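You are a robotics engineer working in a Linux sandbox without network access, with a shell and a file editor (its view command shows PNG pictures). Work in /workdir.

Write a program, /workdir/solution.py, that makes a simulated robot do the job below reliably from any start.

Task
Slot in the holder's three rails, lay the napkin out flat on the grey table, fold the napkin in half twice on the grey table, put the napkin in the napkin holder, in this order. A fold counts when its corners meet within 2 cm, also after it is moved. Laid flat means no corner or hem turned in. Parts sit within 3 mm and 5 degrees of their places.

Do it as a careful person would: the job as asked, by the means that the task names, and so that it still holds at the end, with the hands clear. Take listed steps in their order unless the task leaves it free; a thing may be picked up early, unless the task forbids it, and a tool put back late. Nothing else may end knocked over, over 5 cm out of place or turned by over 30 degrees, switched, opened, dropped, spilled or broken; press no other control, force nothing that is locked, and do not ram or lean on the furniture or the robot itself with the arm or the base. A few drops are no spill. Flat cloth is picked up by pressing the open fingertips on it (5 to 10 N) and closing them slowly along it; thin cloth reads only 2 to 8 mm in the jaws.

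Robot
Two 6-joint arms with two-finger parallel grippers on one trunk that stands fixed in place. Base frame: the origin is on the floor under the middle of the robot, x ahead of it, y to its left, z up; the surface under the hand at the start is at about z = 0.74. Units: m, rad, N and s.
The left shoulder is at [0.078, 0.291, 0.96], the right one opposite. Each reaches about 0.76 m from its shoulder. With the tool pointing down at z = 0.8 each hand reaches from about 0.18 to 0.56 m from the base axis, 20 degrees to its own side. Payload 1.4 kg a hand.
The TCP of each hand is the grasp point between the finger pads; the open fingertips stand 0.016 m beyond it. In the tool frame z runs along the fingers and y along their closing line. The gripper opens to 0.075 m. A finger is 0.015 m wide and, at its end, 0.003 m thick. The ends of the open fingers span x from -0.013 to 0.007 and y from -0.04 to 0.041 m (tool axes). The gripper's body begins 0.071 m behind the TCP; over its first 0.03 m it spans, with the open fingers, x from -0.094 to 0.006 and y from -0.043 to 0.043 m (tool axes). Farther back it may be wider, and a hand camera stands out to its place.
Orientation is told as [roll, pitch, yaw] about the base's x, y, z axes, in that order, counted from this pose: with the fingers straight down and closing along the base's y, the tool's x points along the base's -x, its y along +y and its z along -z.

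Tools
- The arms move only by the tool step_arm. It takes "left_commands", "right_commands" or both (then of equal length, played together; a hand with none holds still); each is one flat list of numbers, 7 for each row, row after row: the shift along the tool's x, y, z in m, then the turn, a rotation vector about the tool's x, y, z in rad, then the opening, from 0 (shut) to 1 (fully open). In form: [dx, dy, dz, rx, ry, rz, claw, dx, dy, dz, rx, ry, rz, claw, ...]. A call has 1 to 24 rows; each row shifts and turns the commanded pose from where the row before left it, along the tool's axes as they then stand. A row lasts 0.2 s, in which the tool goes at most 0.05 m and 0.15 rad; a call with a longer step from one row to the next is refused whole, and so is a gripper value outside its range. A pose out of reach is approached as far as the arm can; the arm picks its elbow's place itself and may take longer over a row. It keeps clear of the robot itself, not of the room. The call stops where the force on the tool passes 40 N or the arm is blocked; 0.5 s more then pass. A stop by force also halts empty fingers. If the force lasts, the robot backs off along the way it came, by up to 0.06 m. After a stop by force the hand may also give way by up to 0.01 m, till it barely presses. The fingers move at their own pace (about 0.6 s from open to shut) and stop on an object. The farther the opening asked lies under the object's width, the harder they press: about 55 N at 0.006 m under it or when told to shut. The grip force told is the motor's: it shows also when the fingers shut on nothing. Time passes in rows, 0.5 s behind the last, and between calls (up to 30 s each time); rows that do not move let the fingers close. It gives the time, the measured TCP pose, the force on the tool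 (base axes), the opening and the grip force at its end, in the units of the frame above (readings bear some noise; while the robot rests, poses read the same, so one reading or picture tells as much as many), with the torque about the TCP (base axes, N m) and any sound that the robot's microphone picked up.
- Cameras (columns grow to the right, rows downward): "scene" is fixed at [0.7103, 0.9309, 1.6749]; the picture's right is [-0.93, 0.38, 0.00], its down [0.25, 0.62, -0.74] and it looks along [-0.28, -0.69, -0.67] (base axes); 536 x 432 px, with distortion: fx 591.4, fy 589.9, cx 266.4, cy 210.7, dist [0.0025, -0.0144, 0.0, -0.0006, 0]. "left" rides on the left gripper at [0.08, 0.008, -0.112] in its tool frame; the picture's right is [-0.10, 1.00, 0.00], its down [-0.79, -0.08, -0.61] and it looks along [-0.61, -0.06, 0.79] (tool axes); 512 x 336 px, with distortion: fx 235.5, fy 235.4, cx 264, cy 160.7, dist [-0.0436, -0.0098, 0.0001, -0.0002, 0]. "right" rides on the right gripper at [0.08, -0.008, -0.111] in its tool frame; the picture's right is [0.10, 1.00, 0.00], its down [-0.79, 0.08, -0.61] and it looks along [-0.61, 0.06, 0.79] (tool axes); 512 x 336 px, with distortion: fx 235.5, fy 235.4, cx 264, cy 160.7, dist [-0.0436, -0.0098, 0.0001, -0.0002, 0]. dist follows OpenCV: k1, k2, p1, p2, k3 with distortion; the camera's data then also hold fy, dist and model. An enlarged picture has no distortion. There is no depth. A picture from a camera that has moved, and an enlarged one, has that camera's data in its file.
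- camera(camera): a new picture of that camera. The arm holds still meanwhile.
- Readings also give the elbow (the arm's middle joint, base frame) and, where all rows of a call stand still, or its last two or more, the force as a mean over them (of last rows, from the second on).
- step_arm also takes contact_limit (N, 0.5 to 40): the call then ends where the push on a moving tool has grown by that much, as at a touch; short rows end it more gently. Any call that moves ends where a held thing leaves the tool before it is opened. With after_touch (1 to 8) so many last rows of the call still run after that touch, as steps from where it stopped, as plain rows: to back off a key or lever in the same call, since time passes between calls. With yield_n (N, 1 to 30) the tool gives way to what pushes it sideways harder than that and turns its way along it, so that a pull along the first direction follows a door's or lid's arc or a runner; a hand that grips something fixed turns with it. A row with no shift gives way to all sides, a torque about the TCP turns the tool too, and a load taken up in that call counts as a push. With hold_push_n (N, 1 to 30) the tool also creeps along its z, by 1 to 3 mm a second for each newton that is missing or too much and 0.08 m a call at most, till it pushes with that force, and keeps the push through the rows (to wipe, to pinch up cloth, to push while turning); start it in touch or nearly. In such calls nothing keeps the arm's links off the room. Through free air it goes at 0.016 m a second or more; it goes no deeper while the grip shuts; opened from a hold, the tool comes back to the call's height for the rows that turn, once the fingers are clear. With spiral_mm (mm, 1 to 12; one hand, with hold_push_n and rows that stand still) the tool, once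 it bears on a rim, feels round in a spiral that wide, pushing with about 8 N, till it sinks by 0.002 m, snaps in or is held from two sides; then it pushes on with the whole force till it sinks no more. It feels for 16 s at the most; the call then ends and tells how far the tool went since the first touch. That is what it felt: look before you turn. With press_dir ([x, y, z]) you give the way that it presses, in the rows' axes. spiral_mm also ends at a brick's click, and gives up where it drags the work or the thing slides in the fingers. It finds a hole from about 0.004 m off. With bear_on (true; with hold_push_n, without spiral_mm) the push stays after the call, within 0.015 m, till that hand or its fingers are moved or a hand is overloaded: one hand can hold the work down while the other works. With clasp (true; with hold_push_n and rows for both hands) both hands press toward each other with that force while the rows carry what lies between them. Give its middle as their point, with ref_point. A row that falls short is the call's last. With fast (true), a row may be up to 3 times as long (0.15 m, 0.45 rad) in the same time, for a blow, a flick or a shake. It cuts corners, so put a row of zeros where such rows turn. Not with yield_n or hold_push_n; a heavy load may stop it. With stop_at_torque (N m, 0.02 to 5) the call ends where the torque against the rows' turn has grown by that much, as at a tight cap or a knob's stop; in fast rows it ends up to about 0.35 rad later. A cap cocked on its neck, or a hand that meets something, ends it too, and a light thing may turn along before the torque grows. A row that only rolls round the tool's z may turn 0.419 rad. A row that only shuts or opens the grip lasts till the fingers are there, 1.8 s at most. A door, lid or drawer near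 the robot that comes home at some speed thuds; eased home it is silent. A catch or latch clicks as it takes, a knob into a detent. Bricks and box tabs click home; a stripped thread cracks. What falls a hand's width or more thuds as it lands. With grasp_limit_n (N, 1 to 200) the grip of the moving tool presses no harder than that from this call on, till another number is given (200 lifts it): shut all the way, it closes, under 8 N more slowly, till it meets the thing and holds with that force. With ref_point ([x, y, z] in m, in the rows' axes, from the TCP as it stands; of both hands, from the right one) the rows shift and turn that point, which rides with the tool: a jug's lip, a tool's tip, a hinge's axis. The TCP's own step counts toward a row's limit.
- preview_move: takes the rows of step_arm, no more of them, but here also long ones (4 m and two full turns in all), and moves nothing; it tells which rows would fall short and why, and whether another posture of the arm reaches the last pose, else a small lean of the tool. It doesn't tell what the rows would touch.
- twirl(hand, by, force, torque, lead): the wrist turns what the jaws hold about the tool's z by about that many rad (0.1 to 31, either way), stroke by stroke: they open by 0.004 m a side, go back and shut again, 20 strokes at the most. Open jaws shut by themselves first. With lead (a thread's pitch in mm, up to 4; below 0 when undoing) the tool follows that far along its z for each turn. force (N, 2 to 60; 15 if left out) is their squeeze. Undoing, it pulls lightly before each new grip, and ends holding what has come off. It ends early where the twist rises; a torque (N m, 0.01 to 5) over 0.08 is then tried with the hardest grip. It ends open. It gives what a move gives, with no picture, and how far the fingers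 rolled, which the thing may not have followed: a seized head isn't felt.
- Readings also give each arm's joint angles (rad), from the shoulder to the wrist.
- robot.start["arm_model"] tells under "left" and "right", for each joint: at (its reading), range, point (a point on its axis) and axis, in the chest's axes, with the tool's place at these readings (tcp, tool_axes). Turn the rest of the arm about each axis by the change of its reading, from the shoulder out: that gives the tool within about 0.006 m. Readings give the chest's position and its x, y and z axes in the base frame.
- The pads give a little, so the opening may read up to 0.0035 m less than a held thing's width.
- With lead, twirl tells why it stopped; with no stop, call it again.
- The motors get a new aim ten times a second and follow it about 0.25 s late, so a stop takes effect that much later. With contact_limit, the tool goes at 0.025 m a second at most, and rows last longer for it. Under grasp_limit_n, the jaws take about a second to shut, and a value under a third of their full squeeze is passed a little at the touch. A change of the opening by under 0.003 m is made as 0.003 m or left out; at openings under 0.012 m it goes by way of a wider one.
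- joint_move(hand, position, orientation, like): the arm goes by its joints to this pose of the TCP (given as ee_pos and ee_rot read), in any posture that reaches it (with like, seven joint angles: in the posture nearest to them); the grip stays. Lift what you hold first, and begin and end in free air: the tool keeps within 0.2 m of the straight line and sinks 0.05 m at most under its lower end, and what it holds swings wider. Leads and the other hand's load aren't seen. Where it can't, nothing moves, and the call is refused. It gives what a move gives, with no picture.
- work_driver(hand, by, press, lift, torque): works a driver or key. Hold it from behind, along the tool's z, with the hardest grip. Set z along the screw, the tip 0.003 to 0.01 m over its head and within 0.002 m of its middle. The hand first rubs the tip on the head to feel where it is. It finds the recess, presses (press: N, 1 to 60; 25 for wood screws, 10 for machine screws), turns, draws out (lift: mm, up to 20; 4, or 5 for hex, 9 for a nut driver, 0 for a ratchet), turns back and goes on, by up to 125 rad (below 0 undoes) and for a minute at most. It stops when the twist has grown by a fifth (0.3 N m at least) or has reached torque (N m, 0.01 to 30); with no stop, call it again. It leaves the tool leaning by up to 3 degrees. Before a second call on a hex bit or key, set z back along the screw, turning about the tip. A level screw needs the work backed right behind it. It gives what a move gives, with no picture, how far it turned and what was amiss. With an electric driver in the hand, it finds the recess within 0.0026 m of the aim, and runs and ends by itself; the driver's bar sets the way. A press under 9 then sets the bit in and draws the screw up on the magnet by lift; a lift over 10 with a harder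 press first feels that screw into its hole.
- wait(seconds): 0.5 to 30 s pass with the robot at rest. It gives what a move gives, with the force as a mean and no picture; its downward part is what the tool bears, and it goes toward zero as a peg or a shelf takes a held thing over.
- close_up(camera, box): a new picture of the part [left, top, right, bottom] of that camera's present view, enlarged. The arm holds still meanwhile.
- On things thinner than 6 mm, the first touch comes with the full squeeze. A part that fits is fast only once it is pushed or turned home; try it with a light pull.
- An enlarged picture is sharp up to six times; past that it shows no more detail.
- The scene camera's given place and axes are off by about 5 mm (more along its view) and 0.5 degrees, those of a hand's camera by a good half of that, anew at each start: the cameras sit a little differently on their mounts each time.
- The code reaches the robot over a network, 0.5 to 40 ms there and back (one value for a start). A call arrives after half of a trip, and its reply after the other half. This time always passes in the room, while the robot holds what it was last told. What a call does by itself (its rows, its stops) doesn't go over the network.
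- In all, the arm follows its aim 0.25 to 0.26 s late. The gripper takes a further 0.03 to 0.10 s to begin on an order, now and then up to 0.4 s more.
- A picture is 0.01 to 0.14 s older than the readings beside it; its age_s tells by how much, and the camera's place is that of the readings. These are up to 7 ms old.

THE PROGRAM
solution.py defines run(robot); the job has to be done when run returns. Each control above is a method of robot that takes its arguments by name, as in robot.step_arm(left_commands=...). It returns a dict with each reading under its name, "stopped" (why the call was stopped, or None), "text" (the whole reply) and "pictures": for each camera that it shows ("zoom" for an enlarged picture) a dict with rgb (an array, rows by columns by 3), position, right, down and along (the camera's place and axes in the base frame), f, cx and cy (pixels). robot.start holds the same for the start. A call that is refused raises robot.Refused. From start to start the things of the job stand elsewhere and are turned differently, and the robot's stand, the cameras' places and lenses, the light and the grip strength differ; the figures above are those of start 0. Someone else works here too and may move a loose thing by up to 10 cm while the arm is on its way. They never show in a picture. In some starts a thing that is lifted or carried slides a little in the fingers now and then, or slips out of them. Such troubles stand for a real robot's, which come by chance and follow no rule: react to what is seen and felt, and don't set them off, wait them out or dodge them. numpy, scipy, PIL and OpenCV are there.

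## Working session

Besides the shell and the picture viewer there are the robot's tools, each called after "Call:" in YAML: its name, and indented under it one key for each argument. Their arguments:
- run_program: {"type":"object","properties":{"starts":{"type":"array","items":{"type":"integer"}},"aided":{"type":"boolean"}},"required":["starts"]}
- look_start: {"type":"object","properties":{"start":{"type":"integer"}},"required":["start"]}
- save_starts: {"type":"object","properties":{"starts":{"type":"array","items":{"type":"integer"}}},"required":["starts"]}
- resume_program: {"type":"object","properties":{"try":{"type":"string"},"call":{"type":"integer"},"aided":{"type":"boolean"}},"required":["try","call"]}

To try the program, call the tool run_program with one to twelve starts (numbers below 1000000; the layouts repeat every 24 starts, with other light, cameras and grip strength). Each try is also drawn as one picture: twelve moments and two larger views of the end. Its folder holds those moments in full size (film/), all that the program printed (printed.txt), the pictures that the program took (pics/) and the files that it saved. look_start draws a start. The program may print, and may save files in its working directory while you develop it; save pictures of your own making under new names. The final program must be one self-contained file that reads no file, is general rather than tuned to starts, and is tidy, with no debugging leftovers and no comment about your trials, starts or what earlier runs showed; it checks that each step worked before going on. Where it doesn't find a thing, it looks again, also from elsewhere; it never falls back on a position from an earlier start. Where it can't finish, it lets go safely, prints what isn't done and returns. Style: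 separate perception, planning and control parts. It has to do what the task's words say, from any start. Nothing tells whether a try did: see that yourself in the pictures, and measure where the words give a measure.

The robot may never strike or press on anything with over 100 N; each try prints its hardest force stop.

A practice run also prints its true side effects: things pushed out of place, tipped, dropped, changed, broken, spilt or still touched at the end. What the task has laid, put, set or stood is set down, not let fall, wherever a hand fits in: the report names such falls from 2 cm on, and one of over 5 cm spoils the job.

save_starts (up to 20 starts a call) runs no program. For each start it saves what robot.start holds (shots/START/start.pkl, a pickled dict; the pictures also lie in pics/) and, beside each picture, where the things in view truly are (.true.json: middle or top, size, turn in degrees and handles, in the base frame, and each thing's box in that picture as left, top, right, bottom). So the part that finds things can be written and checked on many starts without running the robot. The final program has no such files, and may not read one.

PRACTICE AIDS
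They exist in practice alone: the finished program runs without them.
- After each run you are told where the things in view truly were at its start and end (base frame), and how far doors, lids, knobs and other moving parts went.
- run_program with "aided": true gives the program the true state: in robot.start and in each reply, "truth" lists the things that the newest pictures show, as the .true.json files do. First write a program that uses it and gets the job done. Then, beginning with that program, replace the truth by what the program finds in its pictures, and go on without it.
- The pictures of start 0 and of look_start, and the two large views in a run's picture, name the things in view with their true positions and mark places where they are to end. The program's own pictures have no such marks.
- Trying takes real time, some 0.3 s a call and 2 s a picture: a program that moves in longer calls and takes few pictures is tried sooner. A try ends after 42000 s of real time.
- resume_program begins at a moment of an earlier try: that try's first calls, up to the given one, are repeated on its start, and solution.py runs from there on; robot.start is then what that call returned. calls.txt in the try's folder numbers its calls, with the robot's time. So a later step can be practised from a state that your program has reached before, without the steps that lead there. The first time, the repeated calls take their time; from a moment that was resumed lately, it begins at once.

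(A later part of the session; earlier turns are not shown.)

```bash
cd /workdir && cat parts/p74*
```

```text
class Spreader:
    """Lays the napkin out flat: takes two corners, lets it hang from them and draws it down on the table.

    The pinched hem lands turned in. It is slid over the table's edge, where it falls open, and drawn back."""

    HANG, FREE = 0.32, NAPKIN_SIDE - Grip.CREST - 0.031
    ACROSS = direction(np.pi / 2)
    TRIANGLE = ((0.365, 0.28, 0.8), (0.245, 0.21, 0.6), (0.165, 0.16, 0.3), (0.08, 0.08, -0.1), (0.0, 0.012, -0.5))
    ONE_LAYER = 0.00235
    ROUNDS = 50

    def __init__(self, bench):
        self.bench, self.rig, self.hands = bench, bench.rig, ClothHands(bench)
        self.shun, self.slides, self.combs, self.turns = [], 0, 0, 0

    def lay_flat(self, corners=(), anew=False):
        """Gives the napkin as a sheet, once it lies flat. Of a folded one, corners lists where it is open. Anew, it is taken up in any case."""
        bench, best, stale = self.bench, 0.3 * bool(corners), 0
        self.shun, self.combs, self.turns, self.slides = [(corner, -5.0) for corner in corners], 2, 0, 0
        for number in range(self.ROUNDS):
            sheet = None if anew and number == 0 else bench.see_sheet(Pose(self.middle), SPREAD)
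            if sheet is not None and self.square(sheet):
                continue
            if sheet is not None and sheet.is_neat(SPREAD):
                checkpoint(bench, f'flat_{DEV["calls"]}'); log('FLAT')  #DEV
                return Sheet(sheet.frame, SPREAD)
            DEV['tag'] = f'survey{number}'  #DEV
            napkin = bench.find_napkin(self.middle)
            checkpoint(bench, f'round_{DEV["calls"]}')  #DEV
            share = napkin.area / NAPKIN_SIDE ** 2
            log(f'AREA {share:.2f}')  #DEV
            if self.take_out(napkin, number) or self.comb(napkin) or share > 0.85 and self.turn(sheet):
                continue
            if best > 0 and share < 0.6 or stale > (2 if best < 0.88 else 6):
                self.unfurl(napkin)
                best, stale = 0.3, 0
            elif self.take_hem(napkin):
                best, stale = (share, 0) if share > best + 0.04 else (best, stale + 1)
            if self.hands.holding():
                log('TOW')  #DEV
                self.tow(max(self.hands.holding(), key=lambda arm: arm.width))
        raise Halt("the napkin is not laid out flat")

    def take_out(self, napkin, number):
        """Tows a napkin that lies in the holder out onto the table. Tells whether it lay there."""
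        bench, arm, holder = self.bench, self.rig.left, self.bench.holder
        if np.abs(holder.inverse() @ napkin.centre)[:2].max() > BASE_HALF - 0.02:
            return False
        spot = np.clip(holder.inverse() @ napkin.spots(direction(-2.36 + 1.2 * np.sin(2 * number)))[0], -0.065, 0.065)
        raised = pinch_pose(arm, holder @ at_height(spot, POST_TOP), heading(outward(arm, holder.p)), 0.8, holder)[0]
        log('TAKEOUT', spot, raised is not None)  #DEV
        if raised is None:
            return False
        pose = raised.shifted((BASE_TOP - POST_TOP) * UP)
        bench.rest([self.rig.right])
        bench.travel({arm: hovering(pose)}, Grip.NARROW)
        if not self.hands.pinch({arm: pose}, Grip.NARROW + 0.01 * (number % 2)):
            self.rig.go(arm, arm.goal.shifted(0.14 * UP), speed=0.02, free=False)
            self.tow(arm)
        return True

    def comb(self, napkin):
        """Opens the hem of a napkin that was just laid, or draws in what then still hangs over the edge. Tells whether it did."""
        comb, strokes = Comb(self.bench.arms, napkin, self.bench.holder), None
        if comb.spread and self.combs == 0:
            strokes = comb.push_and_pull(self.middle)
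        elif comb.spread and self.combs == 1 and comb.nears.min() < comb.edge + 0.005:
            strokes = [comb.pull(self.middle)]
        self.combs += 1
        if not strokes or not all(strokes):
            return False
        self.hands.press_along(*strokes)
        return True

    def square(self, sheet):
        """Slides a spread sheet that lies askew, or is neat but out of place, to its place. Tells whether it did."""
        astray = abs(sheet.frame.yaw) > 0.27 or sheet.is_neat(SPREAD) and norm(sheet.frame.p - self.middle) > 0.05
        if not astray or sheet.half.min() < 0.145 or self.slides > 1:
            return False
        strokes = plan_turn(self.bench.arms, [sheet.frame, flat_pose(self.middle, -0.15 * sheet.frame.yaw)], self.bench.holder)
        log('SLIDE-SQUARE', bool(strokes))  #DEV
        if strokes:
            self.hands.press_along(*strokes)
            self.slides += 1
        return bool(strokes)

    def turn(self, sheet):
        """Gives a spread sheet a quarter turn that brings a flap toward the table's edge, to be opened there. Tells whether it did.

        A flap that has been over the edge is folded upward: then the far hem is to be taken, which turns the sheet over."""
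        if sheet is None:
            return False
        flaps = sheet.frame.inverse() @ sheet.ragged(SPREAD)
        far = flaps[flaps[:, 0] > -0.1]
        if abs(self.turns) == 3 or len(far) == 0 and sheet.has_size(SPREAD):
            self.shun += [(sheet.at(-1, side), 4.0) for side in (-1, 1)]
            log('FLIP')  #DEV
            return False
        way = np.sign(self.turns) or (-1 if far[:, 1].sum() < 0 else 1)
        frames = [sheet.frame, flat_pose(self.middle - 0.04 * self.ACROSS, way * np.pi / 4), flat_pose(self.middle, way * 1.65)]
        strokes = plan_turn(self.bench.arms, frames, self.bench.holder)
        log('TURN', way, bool(strokes))  #DEV
        if strokes:
            self.hands.press_along(*strokes)
            self.turns, self.combs, self.slides = self.turns + way, 0, 0
        return bool(strokes)

    @property
    def near(self):
        """How far ahead the near hem is to lie, for the left hand to reach the far one."""
        x, y, _ = self.bench.holder.p
        return max(np.interp(y, (0.15, 0.2), (0.22, 0.245)), x - TABLE_BEFORE + 0.008)

    @property
    def last(self):
        """How far ahead the hands end when they lay the napkin down."""
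        return max(self.bench.holder.p[0] - TABLE_BEFORE + 0.035, NEAREST_X)

    @property
    def middle(self):
        return self.place(self.near + NAPKIN_SIDE / 2, 0.0)

    def place(self, x, height, width=NAPKIN_SIDE):
        """The middle of a hem that lies across the table, beside the holder."""
        return np.array([x, min(self.bench.holder.p[1] - BASE_HALF - 0.04, 0.04) - max(width, NAPKIN_SIDE) / 2, TABLE_Z + height])

    def aim(self, grips):
        """Hovers over the grips and finds their tips again from close by. Tells whether the cloth is still there."""
        self.bench.travel({grip.arm: hovering(grip.pose) for grip in grips}, JAW_TRAVEL)
        DEV['tag'] = 'hover'  #DEV
        for grip in grips:
            sight = Sight(self.rig.look(grip.arm.name))
            region = np.linalg.norm(TABLE_CHART.points(TABLE_Z) - grip.point, axis=-1) < 0.06
            near = [corner for corner in sight.corners(region)
                    if norm(corner.point - grip.corner.point) < 0.04 and corner.inward @ grip.corner.inward > 0.6]
            corner = min(near, key=lambda c: c.flaw + 50 * norm(c.point - grip.corner.point), default=None)
            if corner is not None and corner.flaw < 3.5:
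                log('  re-aim', grip.arm.name, ((corner.point - grip.corner.point) * 1000).round(), f'{grip.corner.flaw:.1f} -> {corner.flaw:.1f}')  #DEV
                corner.flaw = min(corner.flaw, grip.corner.flaw)
                grip.corner = corner
            if not grip.place(sight.cloth | ~sight.known & region, self.bench.holder):
                return False
        return True

    def take(self, grips):
        """Pinches the cloth at the grips. Gives those that hold it."""
        empty = grips
        for tilt in (0.0, 0.02, -0.02):
            if not empty or not self.aim(empty):
                break
            arms = self.hands.pinch({grip.arm: tilted(grip.pose, tilt) for grip in empty}, grips[0].opening,
                                    [grip.arm for grip in empty if grip.corner.flaw < 1.8])
            empty = [grip for grip in empty if grip.arm in arms]
        if empty: log('TAKE failed')  #DEV
        self.shun += [(grip.corner.point, 1.5) for grip in empty]
        return [grip for grip in grips if grip not in empty]

    def tow(self, arm):
        """Lets the napkin hang from one hand and lays it down across the table."""
        first, last = self.place(0.42, self.HANG) + 0.1 * self.ACROSS, self.place(0.42, 0.015) - 0.2 * self.ACROSS
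        if arm is self.rig.left:
            first[1], last[1] = max(last[1], -0.22), first[1] + 0.03
        yaw = np.clip(tool_yaw(arm.goal), *np.sort([-1.6 * arm.side, 0.6 * arm.side]))
        self.rig.go(self.rig.other(arm), opening=JAW_TRAVEL)
        self.bench.rest([self.rig.other(arm)])
        self.bench.travel({arm: carry_pose(first, yaw)})
        self.rig.go(arm, carry_pose(last, yaw), speed=0.03)
        self.hands.let_go([arm], 0.04)

    def hang(self, yaws):
        """Lifts both hands and turns them to these yaws, till the cloth hangs across between them. Draws it taut, and gives that span."""
        rig, hands, top = self.rig, self.hands, self.place(self.last + 0.285, self.HANG)
        begin = {arm: tool_yaw(arm.goal) for arm in yaws}
        line, middle = rig.left.tip - rig.right.tip, at_height((rig.left.tip + rig.right.tip) / 2, TABLE_Z + 0.12)
        span = min(norm(line) - 0.005, 0.33)
        rig.move({arm: Way(arm.goal.shifted(0.08 * UP)) for arm in yaws},
                 *[hands.abreast({arm: begin[arm] + part * (yaws[arm] - begin[arm]) for arm in yaws}, middle + part * (top - middle),
                                 direction(heading(line) + part * wrap(np.pi / 2 - heading(line))), span + part * max(0.0, 0.18 - span))
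                   for part in (0.25, 0.5, 0.75, 1.0)], speed=0.03)
        span = hands.stretch(yaws, top, self.ACROSS, max(span, 0.18), 0.4)
        zoom(rig, 'z-hang', top - 0.15 * UP, 0.2); log(f'HANG span {span:.3f} yaws {np.round(list(yaws.values()), 2)}')  #DEV
        return span

    def draw_down(self, yaws, span, stations):
        """Takes both hands through stations: how far before their last one, how high, and the tilt. Tells whether they keep the napkin."""
        if len(self.hands.holding()) == 2:
            self.rig.move(*[self.hands.abreast(yaws, self.place(self.last + x, height, span + 0.025), self.ACROSS, span, tilt)
                            for x, height, tilt in stations], speed=0.025, free=False)
        return len(self.hands.holding()) == 2

    def lay(self, yaws):
        """Hangs the napkin up between the hands, draws it down on the table toward the robot, and lets go of it.

        A bunch, of which little trails on the table, might slip over the edge: that is set down well before it."""
        self.shun, self.combs, self.turns, self.slides = [], 0, 0, 0
        span = self.hang(yaws)
        descent = np.linspace((self.FREE - 0.03, self.FREE - 0.015, 0.56), (0.0, 0.012, -0.5), 5)
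        if not self.draw_down(yaws, span, [(0.365, self.FREE + 0.04, 0.8), (0.365, self.FREE + 0.02, 0.8), *descent[:3]]):
            return
        DEV['tag'] = 'trail'  #DEV
        napkin = Napkin([Sight(self.rig.look(hand)) for hand in HANDS], self.bench.keep_out)
        trailing = napkin.found and napkin.area * (napkin.points[:, 0] > self.last + 0.2).mean()
        log(f'LYING {trailing:.3f}')  #DEV
        if self.draw_down(yaws, span, descent[3:] if trailing > 0.008 else [(0.11, 0.015, 0.0)]):
            self.hands.let_go(list(yaws))

    def take_hem(self, napkin):
        """Takes the napkin up by the likeliest hem and lays it down again. False if it has only slid that hem nearer."""
        bench, holder = self.bench, self.bench.holder
        hems = likely_hems(napkin, self.shun)
        cost, grips = choose_grips(napkin, hems, bench.arms, holder)
        log('  hems', [(round(c, 1), a.point[:2].round(2).tolist(), b.point[:2].round(2).tolist()) for c, a, b in hems[:3]], round(cost, 1))  #DEV
        if hems and cost > hems[0][0] + 1.2 and self.slides < 2:
            motion = bring_within_reach(napkin, *hems[0][1:], holder)
            if self.hands.slide(napkin.spots(unit(motion @ napkin.centre - napkin.centre)), motion):
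                self.shun, self.slides = [(motion @ place, cost) for place, cost in self.shun], self.slides + 1
                return False
        if grips: log('GRIPS', [(g.corner.point[:2].round(3).tolist(), round(g.corner.flaw, 1), round(float(g.cost), 2)) for g in grips], f"toward{'f' * bool(np.cross(grips[1].point - grips[0].point, napkin.centre - grips[0].point)[2] < 0)}{'*' * hold_hem(grips)}:{corner_ids(grips)}")  #DEV
        held, self.slides = self.take(grips), 0
        if len(held) == 2:
            self.lay({grip.arm: grip.yaw for grip in held})
        elif held:
            self.hands.unpinch([held[0].arm], Grip.WIDE)
        return True

    def glance(self, arm, target, yaw):
        """The napkin as this hand's camera sees it from over the target."""
        self.bench.travel({arm: view_pose(arm, target, yaw, 0.33, 0.4) or rest_pose(arm)}, JAW_TRAVEL)
        DEV['tag'] = 'glance-' + arm.name  #DEV
        return Napkin([Sight(self.rig.look(arm.name))], self.bench.keep_out)

    def take_edge(self, napkin):
        """Pinches a single layer, if it can, with the right hand where that reaches the napkin. Gives the grip that holds, or None."""
        grips = choose_edge(napkin, self.rig.right, self.bench.holder, self.shun) or choose_edge(napkin, self.rig.left, self.bench.holder, self.shun)
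        if grips is None:
            raise Halt("the napkin lies out of reach")
        self.bench.rest([self.rig.other(grips[0].arm)])
        for grip in grips:
            log('GRIPS', [(g.corner.point[:2].round(3).tolist(), round(g.corner.flaw, 1), round(float(g.cost), 2)) for g in [grip]], f"U:{corner_ids([grip])}")  #DEV
            if self.take([grip]):
                if grip.arm.width < self.ONE_LAYER or grip is grips[-1]:
                    return grip
                self.hands.unpinch([grip.arm], Grip.NARROW)
        return None

    def take_far_end(self, yaw):
        """The right hand lets the napkin hang and draws it down in a line. Tells whether the left one then takes the end that hung lowest."""
        holder, (left, right) = self.bench.holder, self.bench.arms
        foot = np.array([self.last + 0.12, min(holder.p[1] - 0.16, 0.06), TABLE_Z])
        self.rig.go(right, right.goal.shifted(0.1 * UP))
        self.bench.travel({right: dangling(right, foot + 0.42 * UP, yaw)})
        zoom(self.rig, 'z-dangle', foot + 0.2 * UP, 0.25)  #DEV
        self.rig.go(right, carry_pose(foot + [0.0, -0.35, 0.09], yaw), speed=0.025, free=False)
        if not self.hands.holding():
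            return False
        napkin = self.glance(left, foot - 0.12 * self.ACROSS, -1.2)
        grips = choose_end(napkin, left, right, holder) if napkin.found else []
        log('CATCH', corner_ids(grips) or 'none')  #DEV
        return bool(self.take(grips))

    def unfurl(self, napkin):
        """Gets hold of a hem however the napkin lies, and lays it down by that.

        Whatever it hangs from, its lowest point is a corner. Held up by both, its lowest point is a corner next to that one.
        That lands on top, and so comes up untwisted, if the corner by the first grip points away from the robot."""
        bench, holder, (left, right) = self.bench, self.bench.holder, self.bench.arms
        grip = self.take_edge(napkin)
        if grip is None or grip.arm is left:
            return
        self.shun, yaws = [], {left: -np.pi / 2, right: grip.yaw_ahead}
        if not self.take_far_end(yaws[right]) or not self.draw_down(yaws, self.hang(yaws) - 0.015, self.TRIANGLE):
            return
        self.hands.let_go([right])
        self.rig.go(left, leaning_off(left, holder), speed=0.02)
        napkin = self.glance(right, self.place(self.last + 0.17, 0.0), 1.2)
        grips = choose_apex(napkin, right, left, holder) if napkin.found else []
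        log('APEX', f"{np.linalg.norm(corners_true() - left.tip, axis=1).argmin() if corners_true() is not None else ''}{corner_ids(grips)}")  #DEV
        if self.take(grips) and left in self.hands.holding():
            self.lay(yaws | {right: grips[0].yaw})
```

```bash
cd /workdir && cat ub.py && python ub.py 'runs/122_*' 2>&1 | head -100
```

```text
# first pinch of each unfurl: area, width, hang length, outcome
import sys,glob,re,ast,numpy as np
for run in sum([sorted(glob.glob('runs/'+g)) for g in sys.argv[1].split(',')],[]):
    P=open(run+'/log.txt').read().split('AREA ')
    for part,nxt in zip(P[1:],P[2:]+['?   ']):
        if ' U:' not in part: continue
        m=re.search(r'NAPKIN z-dangle.*?(\[\[.*\]\])',part); z=m and sorted(1160-np.array(ast.literal_eval(m[1]))[:,2])
        print(run[-3:],part[:4],'w',' '.join('%.1f'%(1000*float(w)) for w in re.findall(r"widths \{'\w+': ([\d.]+)",part)).ljust(20),z and [int(v/10) for v in z],' '.join(re.findall(r'(?:LYING|APEX|CATCH|span) (\S+)',part)),'->',nxt[:4])
```

```bash
cd /workdir && cat parts/p44*
```

```text
# =============================================================================
# Planning: where to take the napkin
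# =============================================================================

class Grip:
    """A pinch of cloth next to a tip of its outline. It raises a pleat along the hem that runs most nearly toward `toward`.

    Wide jaws take all layers, narrow ones often just the uppermost."""

    WIDE, NARROW, CREST = 0.068, 0.046, 0.046

    def __init__(self, arm, corner, toward, opening):
        self.arm, self.corner, self.toward, self.opening = arm, corner, toward, opening
        self.pose, self.cost = None, np.inf

    @property
    def point(self):
        return self.pose @ FINGERTIP

    @property
    def at_corner(self):
        return self.corner.flaw < 2.6

    @property
    def hem(self):
        return max(self.corner.hems, key=lambda hem: hem @ self.toward) if self.at_corner else self.toward

    @property
    def yaw(self):
        """The hand's yaw at which the hem runs across, toward the other hand."""
        return tool_yaw(self.pose) + wrap(-self.arm.side * np.pi / 2 - heading(self.hem))

    @property
    def yaw_ahead(self):
        """The hand's yaw, within the wrist's reach, at which the hem runs most nearly away from the robot."""
        return np.clip(0.6 + wrap(tool_yaw(self.pose) - heading(self.hem) - 0.6), -0.7, 1.9)

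    def plan(self, cloth, holder, lean=0.0):
        """Finds how the hand can stand at the tip, and where. Tells whether it can."""
        point = at_height(self.corner.point + 0.06 * self.corner.inward - 0.028 * self.hem, TABLE_Z)
        self.pose, self.cost = pinch_pose(self.arm, point, heading(self.hem), 1.6, holder, lean)
        if self.cost > 0.6:
            pose, cost = pinch_pose(self.arm, point, heading(-self.hem), 0.55, holder, -lean)
            if cost + 0.3 < self.cost:
                self.pose, self.cost = pose, cost + 0.3
        return self.pose is not None and self.place(cloth, holder)

    def place(self, cloth, holder, margin=0.006):
        """Shifts the pinch to the place nearest to the tip that has both fingers on the cloth. Tells whether there is one."""
        tip, closing = self.corner.point, self.pose.R[:, 1]
        inset = self.CREST - margin if self.at_corner else self.opening / 2 + 0.003
        pads = np.array([side * inset * closing + s * unit(np.cross(closing, UP)) for side in (-1, 1) for s in (-0.006, 0.006)])
        shifts = Chart((-0.07, -0.07), (0.07, 0.07), 0.002).points(0.0).reshape(-1, 3)
        depth = ndimage.distance_transform_edt(cloth) * TABLE_CHART.cell
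        index = TABLE_CHART.index((tip + shifts)[:, None] + pads)
        fits = ndimage.map_coordinates(depth, np.moveaxis(index, -1, 0), order=1).min(axis=1) > margin
        fits &= np.abs(holder.inverse() @ ((tip + shifts)[:, None] + pads))[..., :2].max(axis=-1).min(axis=1) > BASE_HALF + 0.012
        fits &= ((tip + shifts)[:, None] + pads)[..., 0].min(axis=1) > holder.p[0] - TABLE_BEFORE + 0.005
        return fits.any() and self.stand_at(tip + shifts[fits][np.linalg.norm(shifts[fits], axis=1).argmin()], holder)

    def stand_at(self, point, holder):
        pose = tip_pose(at_height(point, TABLE_Z), self.pose.R)
        if not can_pinch(self.arm, pose, holder):
            pose = pinch_pose(self.arm, pose @ FINGERTIP, tool_yaw(pose), 0.27, holder)[0]
        self.pose = self.pose if pose is None else pose
        return pose is not None


class EndGrip(Grip):
    """A pinch across the end of a napkin that lies in a line, whether that end is flat or rolled."""

    at_corner = False

    def place(self, cloth, holder, margin=0.038):
        points = TABLE_CHART.point(np.argwhere(cloth), TABLE_Z)
        points = points[np.linalg.norm(points - self.corner.point, axis=1) < 0.08]
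        tip = min(points, key=self.toward.dot, default=self.corner.point)
        ring = points[np.abs(np.linalg.norm(points - tip, axis=1) - margin) < 0.003]
        return len(ring) > 0 and self.stand_at(ring.mean(axis=0), holder)


def backed_off(pose, back=0.09):
    return pose.shifted(-back * pose.R[:, 2])


def hovering(pose):
    return pose.shifted(0.08 * UP)


def grip_choices(napkin):
    """The corner-like tips, and the outermost points all round."""
    choices = [corner for corner in napkin.corners if corner.flaw < 3.5]
    for angle in np.arange(0, 2 * np.pi, np.pi / 8):
        tip = napkin.points[(napkin.points @ direction(angle)).argmax()]
        if all(norm(tip - other.point) > 0.03 for other in choices):
            inward = unit(napkin.points[np.linalg.norm(napkin.points - tip, axis=1) < 0.04].mean(axis=0) - tip)
            choices.append(Corner(tip, inward, (rot(0.7 * UP) @ inward, rot(-0.7 * UP) @ inward), 4.5))
    return choices


def hem_side(napkin, one, two):
    """The direction, square to the line between two tips, in which less cloth lies beyond it, and how far that reaches."""
    normal = unit(np.cross(two.point - one.point, UP))
    return min(((sign * normal, ((napkin.points - one.point) @ (sign * normal)).max()) for sign in (1, -1)), key=lambda side: side[1])


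def tip_cost(corner, shun):
    """Small for a tip that looks like one of the napkin's own corners. shun lists places, each with a cost of its own."""
    return 2.25 * np.log(np.clip(corner.flaw, 0.8, 4.5)) + sum(cost for place, cost in shun if norm(corner.point - place) < 0.06)


def likely_hems(napkin, shun):
    """Pairs of tips, the left one first, each with a cost that is small if they may well be the corners of one hem."""
    pairs, share = [], napkin.area / NAPKIN_SIDE ** 2
    for one, two in itertools.combinations(sorted(grip_choices(napkin), key=lambda corner: -corner.point[1]), 2):
        spare = norm(two.point - one.point) - NAPKIN_SIDE
        if spare > -0.18:
            cost = share * (47 * hem_side(napkin, one, two)[1] + 36 * max(0.0, -spare)) + 66 * np.clip(spare - 0.01, 0.0, 0.1)
            pairs.append((cost + tip_cost(one, shun) + tip_cost(two, shun) + 3 * share * unit(two.point - one.point)[1], one, two))
    return sorted(pairs, key=lambda pair: pair[0])


def choose_grips(napkin, hems, arms, holder):
    """The cost of the likeliest of these hems that the hands reach, and a grip for each hand on it, or no grips."""
    best = (np.inf, [])
    for cost, one, two in hems[:12]:
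        line, outer = unit(two.point - one.point), hem_side(napkin, one, two)[0]
        if cost > best[0] or line[1] > -0.1:
            continue
        grips = [Grip(arm, corner, unit(arm.side * line + 0.35 * outer * (corner.flaw < 2.6)), Grip.WIDE) for arm, corner in zip(arms, (one, two))]
        for lean in (0.0, 0.3, 0.6):
            if not all(grip.plan(napkin.mask, holder, lean) for grip in grips):
                break
            if clearance({grip.arm: grip.pose for grip in grips}) > 0.035:
                best = min(best, (cost + sum(2 * max(0.0, grip.cost - 0.4) for grip in grips), grips), key=lambda pair: pair[0])
                break
    return best


def bring_within_reach(napkin, one, two, holder):
    """The motion of the napkin on the table that sets these two tips abreast before the hands, beside the holder."""
    turn = Pose().turned(np.clip(wrap(np.pi / 2 - heading(one.point - two.point)), -0.8, 0.8) * UP, napkin.centre)
    tips, points = turn @ np.array([one.point, two.point]), turn @ napkin.points
    ahead = max(np.clip(tips[:, 0].mean(), 0.32, 0.47) - tips[:, 0].mean(), holder.p[0] - TABLE_BEFORE - 0.03 - points[:, 0].min())
    aside = min(-0.06 - tips[:, 1].mean(), holder.p[1] - BASE_HALF - 0.03 - points[:, 1].max())
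    return turn.shifted([ahead, aside, 0.0])


def stroke(arm, spot, motion, yaws, holder):
    """The arm's poses that take a spot on the table along with a motion, from the first of these yaws that it can. Or None."""
    frames = [Pose(spot).toward(motion @ Pose(spot), part) for part in (0.0, 0.33, 0.67, 1.0)]
    for yaw in yaws:
        poses = [pinch_pose(arm, frame.p, yaw + frame.yaw, 0.0, holder, np.interp(frame.p[0], (0.29, 0.39), (-0.4, 0.0)))[0]
                 for frame in frames]
        if None not in poses:
            return poses
    return None


def plan_slide(arms, spots, motion, holder):
    """One arm's stroke that takes one of these spots along with a motion. None if no arm can."""
    for spot in spots:
        middle = (2 * spot + motion @ spot) / 3
        for arm in sorted(arms, key=lambda arm: norm(spot + motion @ spot - 2 * arm.chain.base)):
            yaws = heading(outward(arm, middle)) - motion.yaw / 2 + np.array([0.0, 0.5, -0.5, 1.0, -1.0, 1.5, -1.5])
            poses = stroke(arm, spot, motion, yaws, holder)
            if poses:
                return {arm: poses}
    return None


def plan_turn(arms, frames, holder):
    """Strokes of both hands that take the spread napkin from each of these frames to the next. None if the arms can't."""
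    strokes = []
    for begin, end in zip(frames, frames[1:]):
        motion = end @ begin.inverse()
        for across in np.pi / 2 - motion.yaw / 2 + np.array([0.0, 0.3, -0.3, 0.6, 0.9]):
            both = {arm: stroke(arm, begin.p + 0.115 * arm.side * direction(across), motion,
                                -motion.yaw / 2 - arm.side * np.array([0.3, 0.6, 0.0, 0.9]), holder) for arm in arms}
            if all(both.values()) and min(clearance(dict(zip(both, poses))) for poses in zip(*both.values())) > 0.03:
                strokes.append(both)
                break
        else:
            return None
    return strokes


class Comb:
    """Strokes of both hands that push a spread napkin's near hem over the table's edge, and pull it back by the far one.

    ends has, for each hand, the near and the far end of the cloth in its lane."""

    INSET = 0.045

    def __init__(self, arms, napkin, holder):
        self.holder, self.edge = holder, holder.p[0] - TABLE_BEFORE
        x, y, _ = napkin.points.T
        self.ends = {}
        for arm in arms:
            lane = napkin.centre[1] + np.clip(np.ptp(y[np.abs(x - napkin.centre[0]) < 0.004]) / 2 - 0.065, 0.075, 0.095) * arm.side
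            tracks = [x[np.abs(y - lane - finger) < 0.004] for finger in (-0.03, 0.03)]
            if min(map(len, tracks)) > 0:
                ends = max(map(min, tracks)), min(map(max, tracks))
                self.ends[arm] = np.array([[end, lane, TABLE_Z] for end in ends])
        self.nears, self.fars = np.array([ends[:, 0] for ends in self.ends.values()]).reshape(-1, 2).T
        self.spread = len(self.ends) == 2 and (self.fars - self.nears).min() > 0.19

    def both(self, spots, motion):
        strokes = {arm: stroke(arm, spot, motion, -arm.side * np.array([0.0, 0.3, 0.6]), self.holder) for arm, spot in spots.items()}
        return strokes if all(strokes.values()) else None

    def push_and_pull(self, middle):
        """Both strokes, or None if the arms can't make them. The first comes back till most of the cloth lies on the table."""
        tuck = NAPKIN_SIDE - (self.fars - self.nears).min()
        way = min(self.nears.max() + np.clip(tuck + 0.035, 0.085, 0.125), self.fars.min() - 0.125) - self.edge
        pushed = min(way, self.fars.min() - self.edge - 0.185)
        spots = {arm: np.array([max(self.edge + 0.018, 0.2) + way, *ends[0, 1:]]) for arm, ends in self.ends.items()}
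        out, back = (self.both(spots, Pose([-length, 0.0, 0.0])) for length in (way, pushed))
        pull = self.pull(middle, pushed, (way - pushed) / 3)
        log('COMB', (self.nears * 1000).round(), (self.fars * 1000).round(), f'edge {self.edge:.3f} way {way:.3f} {pushed:.3f}', bool(out), bool(pull))  #DEV
        return [{arm: out[arm] + back[arm][-1:] for arm in out}, pull] if out and back and pull else None

    def pull(self, middle, pushed=0.0, deeper=0.0):
        """The stroke that squares the far hem, and draws the napkin as near to this middle as the arms can. Or None."""
        inset = self.INSET + deeper
        spots = {arm: ends[1] - [pushed + inset, 0.0, 0.0] for arm, ends in self.ends.items()}
        left, right = spots.values()
        line = flat_pose((left + right) / 2, np.clip(heading(left - right) - np.pi / 2, -0.2, 0.2))
        for short in (-0.02, 0.0, 0.02, 0.04):
            strokes = self.both(spots, Pose(middle + [NAPKIN_SIDE / 2 - inset - short, 0.0, 0.0]) @ line.inverse())
            if strokes:
                log('PULL', short, round(line.yaw, 2))  #DEV
                return strokes
        return None


def choose_edge(napkin, arm, holder, shun):
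    """Grips on a hem a hand's width from the likeliest corner that the arm reaches, and then on that corner. None if there is none."""
    for corner in sorted(grip_choices(napkin), key=lambda corner: tip_cost(corner, shun)):
        grips = [Grip(arm, corner, outward(arm, corner.point), Grip.NARROW)]
        for (hem, inward), way in itertools.product(itertools.permutations(corner.hems), (0.1, 0.07)):
            beside = napkin.points[np.abs((napkin.points - corner.point) @ hem - way) < 0.003]
            edge = min(beside, key=inward.dot, default=corner.point)
            if norm(edge - corner.point - way * hem) < 0.02:
                grips.append(Grip(arm, Corner(edge, inward, (hem, -hem), 4.5), -hem, Grip.NARROW))
        reached = [grip for grip in grips if grip.plan(napkin.mask, holder)]
        if grips[0] in reached:
            edges = sorted(reached[1:], key=lambda grip: grip.cost + 0.4 * abs(grip.yaw_ahead) - 15 * norm(grip.corner.point - corner.point))
            return edges[:1] + grips[:1]
    return None


def choose_end(napkin, arm, other, holder):
    """A grip on this arm's end of a napkin that the other one holds, in a list that is empty if there is none."""
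    tip = napkin.points[(napkin.points @ direction(1.75 * arm.side)).argmax()]
    toward = unit(at_height(other.tip - tip, 0.0))
    return clear_of(EndGrip(arm, Corner(tip, toward, (toward, toward), 4.5), toward, Grip.NARROW), other, napkin, holder)


def clear_of(grip, other, napkin, holder):
    """The grip in a list, which is empty if it can't be made clear of the other arm."""
    for lean in (0.0, 0.3, 0.6):
        if grip.plan(napkin.mask, holder, lean) and clearance({grip.arm: grip.pose, other: other.goal}) > 0.03:
            return [grip]
    return []


def leaning_off(arm, holder):
    """The pose in which a hand that holds a corner at the table leaves most room for the other one."""
    poses = [carry_pose(at_height(arm.tip, TABLE_Z + 0.025), -arm.side * yaw, lean) for lean in (0.8, 0.6, 0.4, 0.0) for yaw in (1.2, 1.4, 1.6)]
    return next((pose for pose in poses if can_pinch(arm, pose, holder)), arm.goal)


def choose_apex(napkin, arm, other, holder):
    """A grip on the far end of the hem that runs from the other arm's corner, in a list that is empty if there is none."""
    held = at_height(other.tip, TABLE_Z)

    def cost(corner):
        beyond = (napkin.points - held) @ unit(np.cross(UP, corner.point - held)) * other.side
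        return tip_cost(corner, []) + 60 * beyond[napkin.points[:, 0] > held[0] + 0.08].max() + 10 * abs(norm(corner.point - held) - 0.3)

    for corner in sorted((tip for tip in grip_choices(napkin) if tip.point[0] > held[0] + 0.1 and 0.16 < norm(tip.point - held) < 0.37), key=cost):
        grips = clear_of(Grip(arm, corner, unit(at_height(held - corner.point, 0.0)), Grip.NARROW), other, napkin, holder)
        if grips:
            return grips
    return []


def dangling(arm, tip, yaw):
    """A pose with the fingertips at this high point that leans no more than the arm needs."""
    poses = [tip_pose(tip, tool_axes(yaw, lean * outward(arm, tip))) for lean in np.arange(0.0, 1.9, 0.1)]
    return next((more for pose, more in zip(poses, poses[1:]) if can_hold(arm, pose)), poses[-1])
```

```bash
cd /workdir && python ub.py '121_*' 2>&1 | head -40; echo; python ub.py '122_*' 2>&1 | head -100
```

```text
199 0.33 w 2.0 0.0 0.0 2.6      [10, 12, 25, 26] b 0.239 1 -> 0.27
199 0.27 w 2.3 0.0 1.7 1.7      [5, 21, 25, 34] 1 0.343 12 0.288 0.031 -> 0.84
199 0.27 w 2.6 2.6              [0, 0, 28, 29] c 0.257 2 -> 0.28
199 0.28 w 3.3                  [3, 4, 16, 18] none -> 0.27
199 0.27 w 2.6 0.0              [-2, 5, 19, 21] - -> 0.27
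199 0.27 w                      None  -> 0.27
199 0.27 w 2.6                  [0, 3, 19, 23] none -> 0.26
199 0.26 w 2.6 2.0 2.0          [-1, 22, 26, 36] 0 0.377 0d 0.294 0.000 -> 0.28
199 0.28 w 2.3                  [6, 12, 13, 19]  -> ?   
201 0.35 w 2.2 0.0 0.0 1.8 2.0  [2, 20, 27, 35] 0 0.269 01 0.269 0.023 -> 0.61
201 0.27 w 1.8 2.0 2.0          [2, 23, 27, 38] c 0.357 21 0.273 0.011 -> 0.68
201 0.26 w 1.8 2.0 1.8          [3, 21, 28, 36] 1 0.346 1- 0.207 -> ?   
203 0.27 w 2.3 1.5 1.7          [9, 11, 29, 32] 0 0.357 01 0.276 0.030 -> 0.70
203 0.24 w 1.7 1.7 1.7          [4, 20, 30, 36] 0 0.361 30 0.287 0.013 -> 0.66
203 0.28 w 2.1 2.3              [4, 14, 30, 33] 0 0.332 01 -> ?   
205 0.31 w 2.3 1.7 1.9          [4, 16, 28, 32] 0 0.340 01 0.314 0.031 -> 0.88
205 0.27 w 4.4 0.0 0.0 2.7      [8, 8, 31, 32] b 0.250 2 -> 0.24
205 0.24 w 2.9                  [6, 17, 18, 24] none -> 0.24
205 0.24 w 2.5                  [0, 5, 19, 24] none -> 0.23
205 0.23 w 0.0 2.5 1.1          [6, 7, 29, 29] 1 0.317 -> 0.30
205 0.30 w 1.9 1.7 2.1          [-1, 14, 17, 24] 3 0.239 30 0.310 0.026 -> 0.76
207 0.28 w 2.0                  [3, 16, 17, 23] none -> 0.32
207 0.32 w 2.4 1.4 1.7          [-1, -1, 28, 29] d 0.275 32 0.247 0.020 -> 0.65
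207 0.22 w 2.4                  [-1, 1, 28, 29] none -> 0.51
207 0.51 w 1.7 1.7 1.7          [11, 19, 22, 27] 0 0.242 03 0.247 0.023 -> 0.77
209 0.33 w 1.8 1.4 1.8          [5, 20, 28, 35] a 0.352 01 0.291 0.025 -> 0.73
209 0.26 w 1.8 2.1 1.8          [0, 23, 26, 37] 1 0.266 01 0.181 0.016 -> 0.49
209 0.49 w 1.8 2.1 2.1          [6, 19, 28, 35] 0 0.337 03 0.286 0.028 -> 0.78
209 0.27 w 2.8 1.8 2.1          [4, 7, 13, 13] c 0.177 2b 0.202 0.000 -> 0.19
209 0.19 w 3.5                  [-2, 3, 16, 21]  -> ?   
211 0.30 w 1.7 2.0 2.0          [4, 18, 24, 30] 0 0.295 01 0.285 0.021 -> 0.75
211 0.26 w 0.0 1.7 2.0 1.7      [1, 22, 26, 35] 3 0.335 32 0.252 0.016 -> 0.71
221 0.29 w 2.8 1.6 1.8          [2, 9, 24, 30] a 0.295 03 0.255 0.027 -> 0.79
221 0.26 w 1.6 0.8 1.8          [4, 20, 28, 35] 3 0.292 0- 0.242 -> 0.35
221 0.35 w 2.2 0.0 0.0 2.6      [3, 11, 25, 26] - 0.229 0 -> 0.32
221 0.32 w 8.2 0.0 0.0 2.4 1.8  [5, 19, 26, 32] a 0.239 0- 0.223 0.000 -> 0.21
221 0.21 w 2.2 2.2 2.0          [0, 19, 26, 35] 2 0.337 2d 0.184 0.007 -> 0.24
221 0.24 w                      None  -> ?   

216 0.27 w 2.2                  [-1, 17, 18, 27] none -> 0.24
216 0.24 w 3.1 2.3 2.0 1.9      [4, 18, 27, 28] 1 0.317 1a 0.289 0.000 -> 0.37
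216 0.37 w 2.4 3.0 3.2          [0, 13, 26, 29] 0 0.167 0 -> 0.22
216 0.22 w 2.1 1.4 1.8          [9, 10, 28, 29] b 0.311 10 0.236 0.019 -> 0.60
217 0.20 w 4.0 2.2 0.0 0.0 2.5 1.8 [10, 18, 19, 22] 1 0.174 0- 0.317 0.000 -> 0.31
217 0.31 w 2.2 0.0 0.0 2.9      [13, 16, 23, 26] d 0.176 3 -> 0.26
217 0.26 w 2.2 0.0 0.0 2.2 1.8  [3, 21, 22, 30] d 0.247 32 0.295 0.000 -> 0.26
217 0.26 w 2.2 0.0 0.0 3.2 1.8  [6, 18, 18, 19] - 0.244 01 0.189 0.002 -> 0.21
217 0.21 w 2.2 4.0 1.4          [-2, 19, 22, 31] d 0.234 3a 0.205 0.003 -> 0.27
217 0.27 w 1.8 1.8 1.8          [0, 23, 23, 38] - 0.325 23 0.279 0.010 -> 0.63
220 0.37 w 2.2 0.0              [14, 15, 17, 22] - -> 0.28
220 0.28 w 9.0 0.0 0.0 2.2 1.1 1.8 [0, 10, 11, 27] 3 0.311 3- 0.225 -> 0.24
220 0.24 w 0.0 9.4 1.8 1.8      [10, 13, 30, 31] a 0.311 10 0.207 0.013 -> 0.39
220 0.39 w 2.2 2.2 1.8          [8, 10, 27, 31] 1 0.295 10 0.289 0.021 -> 0.66
220 0.48 w 1.8 1.4 1.8          [2, 20, 28, 36] 1 0.330 10 0.272 0.027 -> 0.77
220 0.21 w 1.8 2.2 1.8          [6, 17, 30, 33] 0 0.337 01 -> ?   
222 0.25 w 1.8 2.1 1.9          [1, 21, 26, 36] 2 0.365 23 0.266 0.023 -> 0.83
222 0.24 w 2.4 1.8 1.9 1.8      [3, 22, 27, 38] 2 0.388 23 0.262 0.031 -> 0.84
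224 0.53 w 0.0 0.0 1.8 1.8 0.0 1.8 [8, 16, 18, 25] 0 0.273 01 0.282 0.017 -> 0.62
228 0.27 w 2.2 2.7 2.2          [1, 20, 30, 31] 0 0.303 03 0.209 0.003 -> 0.25
228 0.25 w 1.9                  [0, 12, 20, 21] none -> 0.31
228 0.31 w 1.9 2.2 1.6          [3, 19, 20, 37] 2 0.322 23 0.278 0.019 -> 0.70
228 0.24 w 2.2 1.9 1.6          [1, 20, 26, 35] 2 0.336 23 0.271 0.026 -> 0.77
232 0.37 w 10.6 2.1 1.5 1.7     [10, 16, 29, 32] 1 0.377 12 0.327 0.032 -> 0.86
232 0.24 w 1.7                  [15, 19, 22, 22] none -> 0.16
232 0.16 w 8.6 8.7              [7, 9, 31, 31]  -> 0.19
232 0.19 w 1.7 1.3 2.7          [7, 18, 19, 26] 3 0.231 3a 0.317 0.027 -> 0.76
232 0.28 w 1.7 2.3 1.9          [-1, 20, 26, 33] d 0.332 32 0.253 0.009 -> 0.58
234 0.27 w 3.4 2.0 1.8 1.8      [4, 22, 23, 32] 3 0.373 30 0.311 0.028 -> 0.83
234 0.23 w 3.1 2.2              [0, 3, 18, 18] none -> 0.22
234 0.22 w 2.9 2.5 2.0 2.7      [0, 2, 5, 20] 0 0.243 0b 0.179 0.000 -> 0.20
234 0.20 w 2.3 1.4              [0, 2, 14, 19] 0 0.218 0 -> 0.33
234 0.33 w 10.8 2.2 2.0 1.8     [0, 22, 24, 38] 2 0.355 2b 0.289 0.030 -> 0.79
236 0.25 w 1.7 1.4 1.7          [9, 17, 30, 35] 3 0.379 32 -> 0.29
236 0.29 w 2.8 2.2              [-1, 9, 17, 20] none -> 0.23
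236 0.23 w 2.2 1.4              [-2, 10, 10, 25] 0 0.277 0 -> 0.22
236 0.22 w 5.3 2.0 1.4 2.0      [7, 13, 30, 31] 0 0.354 03 0.325 0.032 -> 0.83
238 0.29 w 1.8 2.1 3.1          [-1, 21, 26, 34] 0 0.314 01 0.261 0.002 -> 0.30
238 0.30 w 7.8 1.8 1.6 1.8      [1, 19, 24, 39] 0 0.400 01 0.308 0.024 -> 0.77
238 0.24 w 2.3 1.3              [-1, 2, 17, 19] 2 0.258 2 -> 0.28
238 0.28 w 2.6 1.3 1.8          [2, 3, 18, 31] 2 0.273 21 0.280 0.034 -> 0.86
```

```bash
cd /workdir && cat st.py; python st.py '122_*'; cat uv.py
```

```text
import sys,glob,re
for d in sorted(glob.glob('runs/'+sys.argv[1])):
    out=[]; real=''
    for l in open(d+'/log.txt'):
        if l.startswith('    t='): real=l.split()[1][5:]
        elif l.startswith('NAPKIN check'): out.append(' >'+re.search(r'open (\S+)',l)[1][1:]+' |')
        elif l.startswith('NAPKIN z-let'): out.append(' let'+re.search(r'open (\S+)',l)[1][1:])
        elif l.startswith('GRIPS'): out.append(' '+l.split()[-1].replace('away','A').replace('toward','T'))
        elif l.startswith(('TOW','SHORT','TAKE','FIX','SLIDE','COMB','FLAT')): out.append(' '+l.split()[0]+('@'+real)*l.startswith('FLAT'))
        elif l.startswith(('CATCH','APEX')): out.append(' '+l[0].lower()+''.join(l.split()[1:2]))
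        elif l.startswith('MEND '): out.append(' m'+l.split()[1])
        elif l.startswith('GAP '): out.append(' '+l.split()[1][0]+l.split()[2]+'/'+l.split()[-1])
        elif l.startswith('FOLD {'): out.append(' pinch'+'L'*('left' in l)+'R'*('right' in l))
        elif l.startswith(('FOLD1','FOLD2','PUT','DONE','HALT','FOLD no','ERROR','watchdog')): out.append(' '+re.sub(r'\.? +',' ',l.strip())[:50])
        elif 'TEXT' in l and 'left the tool' not in l:
            w=' !'+('body' if 'body' in l else 'other' if 'other arm' in l else 'blocked' if 'blocked' in l else 'force' if 'force' in l else 'sound' if 'sound' in l or 'thud' in l else 'joint')
            if out[-1:]!=[w]: out.append(w)
    print(d.split('start')[-1]+':',''.join(out),f'[{real}]')
216:  >.37 | Tf:a2 >.3 | U:- cnone TOW >.27 | U:b U:- c1 a1a >.37 | U:c U:c c0 a0 TOW >.23 | U:3 cb a10 >.61 | COMB >.78 | T*:b0 >.73 | COMB >.82 | T*:b0 >.73 | COMB >.83 | T*:b0 >.7 | COMB >.84 | >.84 | COMB >.84 | >.82 | COMB >.83 | >.83 | COMB >.99 | FLAT@3023 pinchLR FOLD1 True watchdog [3293]
217:  >.33 | Tf*:a2 >.21 | U:b U:d c1 a0- >.32 | U:- cd a3 TOW >.28 | U:b cd a32 >.28 | U:1 c- a01 !blocked !joint >.22 | U:a cd a3a >.28 | U:a c- a23 >.63 | COMB >.93 | >.95 | COMB >.96 | FLAT@2957 pinchLR FOLD1 True m24 watchdog [3292]
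220:  >.3 | Tf*:3a !other >.37 | U:a c- TAKE TOW >.26 | U:a U:0 c3 a3- TOW >.25 | U:0 ca a10 >.41 | U:2 c1 a10 >.65 | COMB >.84 | >.84 | >.81 | COMB >.99 | FLAT@1939 pinchLR FOLD1 True FOLD2 False >.5 | U:- c1 a10 >.73 | COMB >.98 | FLAT@2503 pinchLR FOLD1 True m5 FOLD2 True >.26 | SLIDE >.26 | SLIDE >.26 | SLIDE >.26 | SLIDE >.24 | SLIDE >.26 | SLIDE >.25 | SLIDE >.25 | SLIDE PUT False >.26 | U:- c0 a01 watchdog [3299]
222:  >.32 | T*:32 >.79 | COMB !body >.99 | FLAT@408 pinchLR FOLD1 True m14 FOLD2 True >.25 | SLIDE >.26 | SLIDE >.25 | SLIDE >.26 | SLIDE >.25 | >.25 | t19/19 t19/19 PUT False >.25 | U:b c2 !force a23 !joint >.79 | COMB Tf*:10 >.74 | COMB >.98 | >.85 | COMB >.8 | COMB !body >.97 | FLAT@1741 pinchLR FOLD1 True m45 m29 m10 FOLD2 True >.25 | SLIDE >.25 | SLIDE >.24 | SLIDE >.25 | >.25 | t22/41 PUT False >.25 | U:d U:2 c2 a23 >.8 | COMB Tf:10 >.78 | COMB >.97 | >.9 | COMB !body >.97 | >.92 | COMB !body watchdog [3299]
224:  >.33 | T:3- >.52 | U:- c0 a01 >.6 | COMB >.81 | SLIDE >.81 | SLIDE-SQUARE >.76 | Tf*:32 >.66 | COMB >.0 | FLAT@1186 pinchLR FOLD1 True m6 FOLD2 True >.26 | SLIDE >.26 | SLIDE >.26 | SLIDE >.26 | >.26 | t7/12 t10/12 >.26 | h6/10 h16/10 DONE [1832]
226:  HALT a rail was not found [207]
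228:  >.31 | Tf:b2 TAKE >.31 | U:c c0 a03 >.27 | U:- cnone TOW >.27 | U:3 c2 a23 >.69 | COMB >.94 | >.91 | COMB >.96 | >.84 | COMB >.97 | >.97 | >.94 | COMB >.96 | >.95 | Tf*:21 >.78 | COMB >.99 | >.99 | >.95 | FLAT@2113 pinchLR FOLD1 True m11 FOLD2 True >.25 | SLIDE >.25 | SLIDE >.24 | >.24 | PUT False >.24 | U:- c2 a23 >.76 | COMB >.94 | >.91 | COMB >.99 | FLAT@3160 pinchLR FOLD1 True watchdog [3295]
230:  >.32 | T:32 >.65 | COMB >.9 | >.86 | SLIDE-SQUARE >.89 | COMB >.99 | FLAT@699 pinchLR pinchR FOLD1 True m5 FOLD2 True >.27 | SLIDE >.27 | SLIDE >.27 | SLIDE >.27 | >.27 | t5/11 t6/11 >.26 | h5/6 h7/6 DONE [1421]
232:  >.36 | T*:32 >.37 | U:d U:a c1 a12 >.82 | COMB >.99 | FLAT@778 pinchLR FOLD1 True m9 FOLD2 True >.27 | SLIDE >.26 | SLIDE >.27 | SLIDE >.26 | >.26 | t7/17 t10/17 >.26 | PUT False >.26 | TAKEOUT >.26 | U:- cnone TOW >.2 | SLIDE-SQUARE >.18 | U:- U:b >.21 | SLIDE-SQUARE >.21 | U:- c3 a3a >.73 | COMB >.95 | >.86 | COMB >.97 | FLAT@2503 pinchLR FOLD1 True m26 m73 FOLD2 False >.28 | U:b cd a32 >.57 | COMB !other watchdog [3287]
234:  >.37 | T*:32 >.29 | U:- U:1 c3 a30 >.81 | COMB >.97 | >.95 | COMB >.98 | SLIDE >.97 | Tf*:32 >.84 | COMB >.0 | FLAT@1224 pinchLR FOLD1 True m5 FOLD2 True >.26 | SLIDE >.26 | SLIDE >.25 | >.25 | t5/11 t10/11 >.26 | h6/11 h20/11 PUT False >.26 | TAKEOUT >.26 | U:b U:b cnone TOW >.22 | U:b U:3 c0 a0b !blocked !joint >.22 | U:2 c0 a0 TOW >.35 | U:- U:0 c2 a2b >.78 | COMB >.98 | >.98 | watchdog [3296]
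236:  >.35 | T*:32 >.68 | COMB >.96 | >.95 | COMB >.97 | FLAT@632 pinchLR FOLD1 True m10 FOLD2 True >.27 | SLIDE >.27 | SLIDE >.27 | >.27 | t15/22 t22/22 PUT False >.27 | U:- c3 a32 TOW >.3 | SLIDE-SQUARE !force >.3 | U:- U:3 cnone TOW >.22 | U:b c0 a0 TOW >.25 | U:- U:2 c0 a03 >.81 | COMB >.94 | >.9 | COMB >.97 | Tf*:23 >.74 | COMB >.98 | FLAT@2746 pinchLR FOLD1 True m17 FOLD2 True >.27 | SLIDE >.27 | SLIDE >.26 | >.26 | t10/14 t18/14 >.26 | h6/9 h13/9 DONE [3265]
238:  >.31 | Tf*:32 >.29 | SLIDE-SQUARE >.3 | U:b c0 a01 >.32 | SLIDE-SQUARE >.31 | U:b U:2 c0 a01 >.74 | COMB >.99 | >.98 | COMB >.0 | FLAT@1335 pinchLR FOLD1 True m9 FOLD2 True >.29 | SLIDE >.31 | SLIDE >.31 | SLIDE >.31 | >.31 | t13/117 t15/117 >.31 | PUT False >.31 | TAKEOUT >.26 | U:1 c2 a2 TOW >.29 | SLIDE-SQUARE >.3 | U:- c2 a21 >.83 | COMB >.96 | >.96 | COMB >.99 | FLAT@2887 pinchLR FOLD1 True m11 FOLD2 True >.27 | SLIDE >.27 | SLIDE watchdog [3299]
# python uv.py globs [slice]: one row per unfurl: glance-left, hang1, glance-right, hang2, trail
from lib import *
import re
ims=[]; os.system('rm -f view/a.png'); rows=[]
for run in sum([sorted(glob.glob('runs/'+g)) for g in sys.argv[1].split(',')],[]):
    T=open(run+'/log.txt').read()
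    for part in T.split('z-dangle\n')[1:]:
        part=part.split('AREA')[0]+' '+(part.split('AREA')+['?    '])[1][:5]
        L=re.findall(r'  pic (\d+) (\w+) (\S+)',part)
        pick=[m for m in L if m[2] in('glance-left','z-hang','glance-right')][:4]+[m for m in L if m[2]=='z-check'][:1]
        row=[]
        for n,c,t in pick:
            d=pickle.load(open(f'{run}/rec/{int(n):03d}.pkl','rb')); im=cv2.imdecode(d['pic']['rgb'],1)
            if c!='scene': im=im[:290,60:450]
            im=cv2.resize(im,(250,186),interpolation=cv2.INTER_AREA); text(im,f"{run.split('start')[-1]}:{n} {t}"+(' '+part[-5:] if t=='z-check' else '')); row.append(im)
        if row: rows.append(row+[row[0]*0]*(5-len(row))); print(run[5:],re.findall(r'(?:LYING|APEX|CATCH|HANG span) \S+',part),part[-5:])
k=sys.argv[2] if len(sys.argv)>2 else ':'; rows=[rows[i] for i in eval(k)] if k[0]=='[' else eval('rows[%s]'%k)
grid(sum(rows,[]),'view/a.png',5)
```

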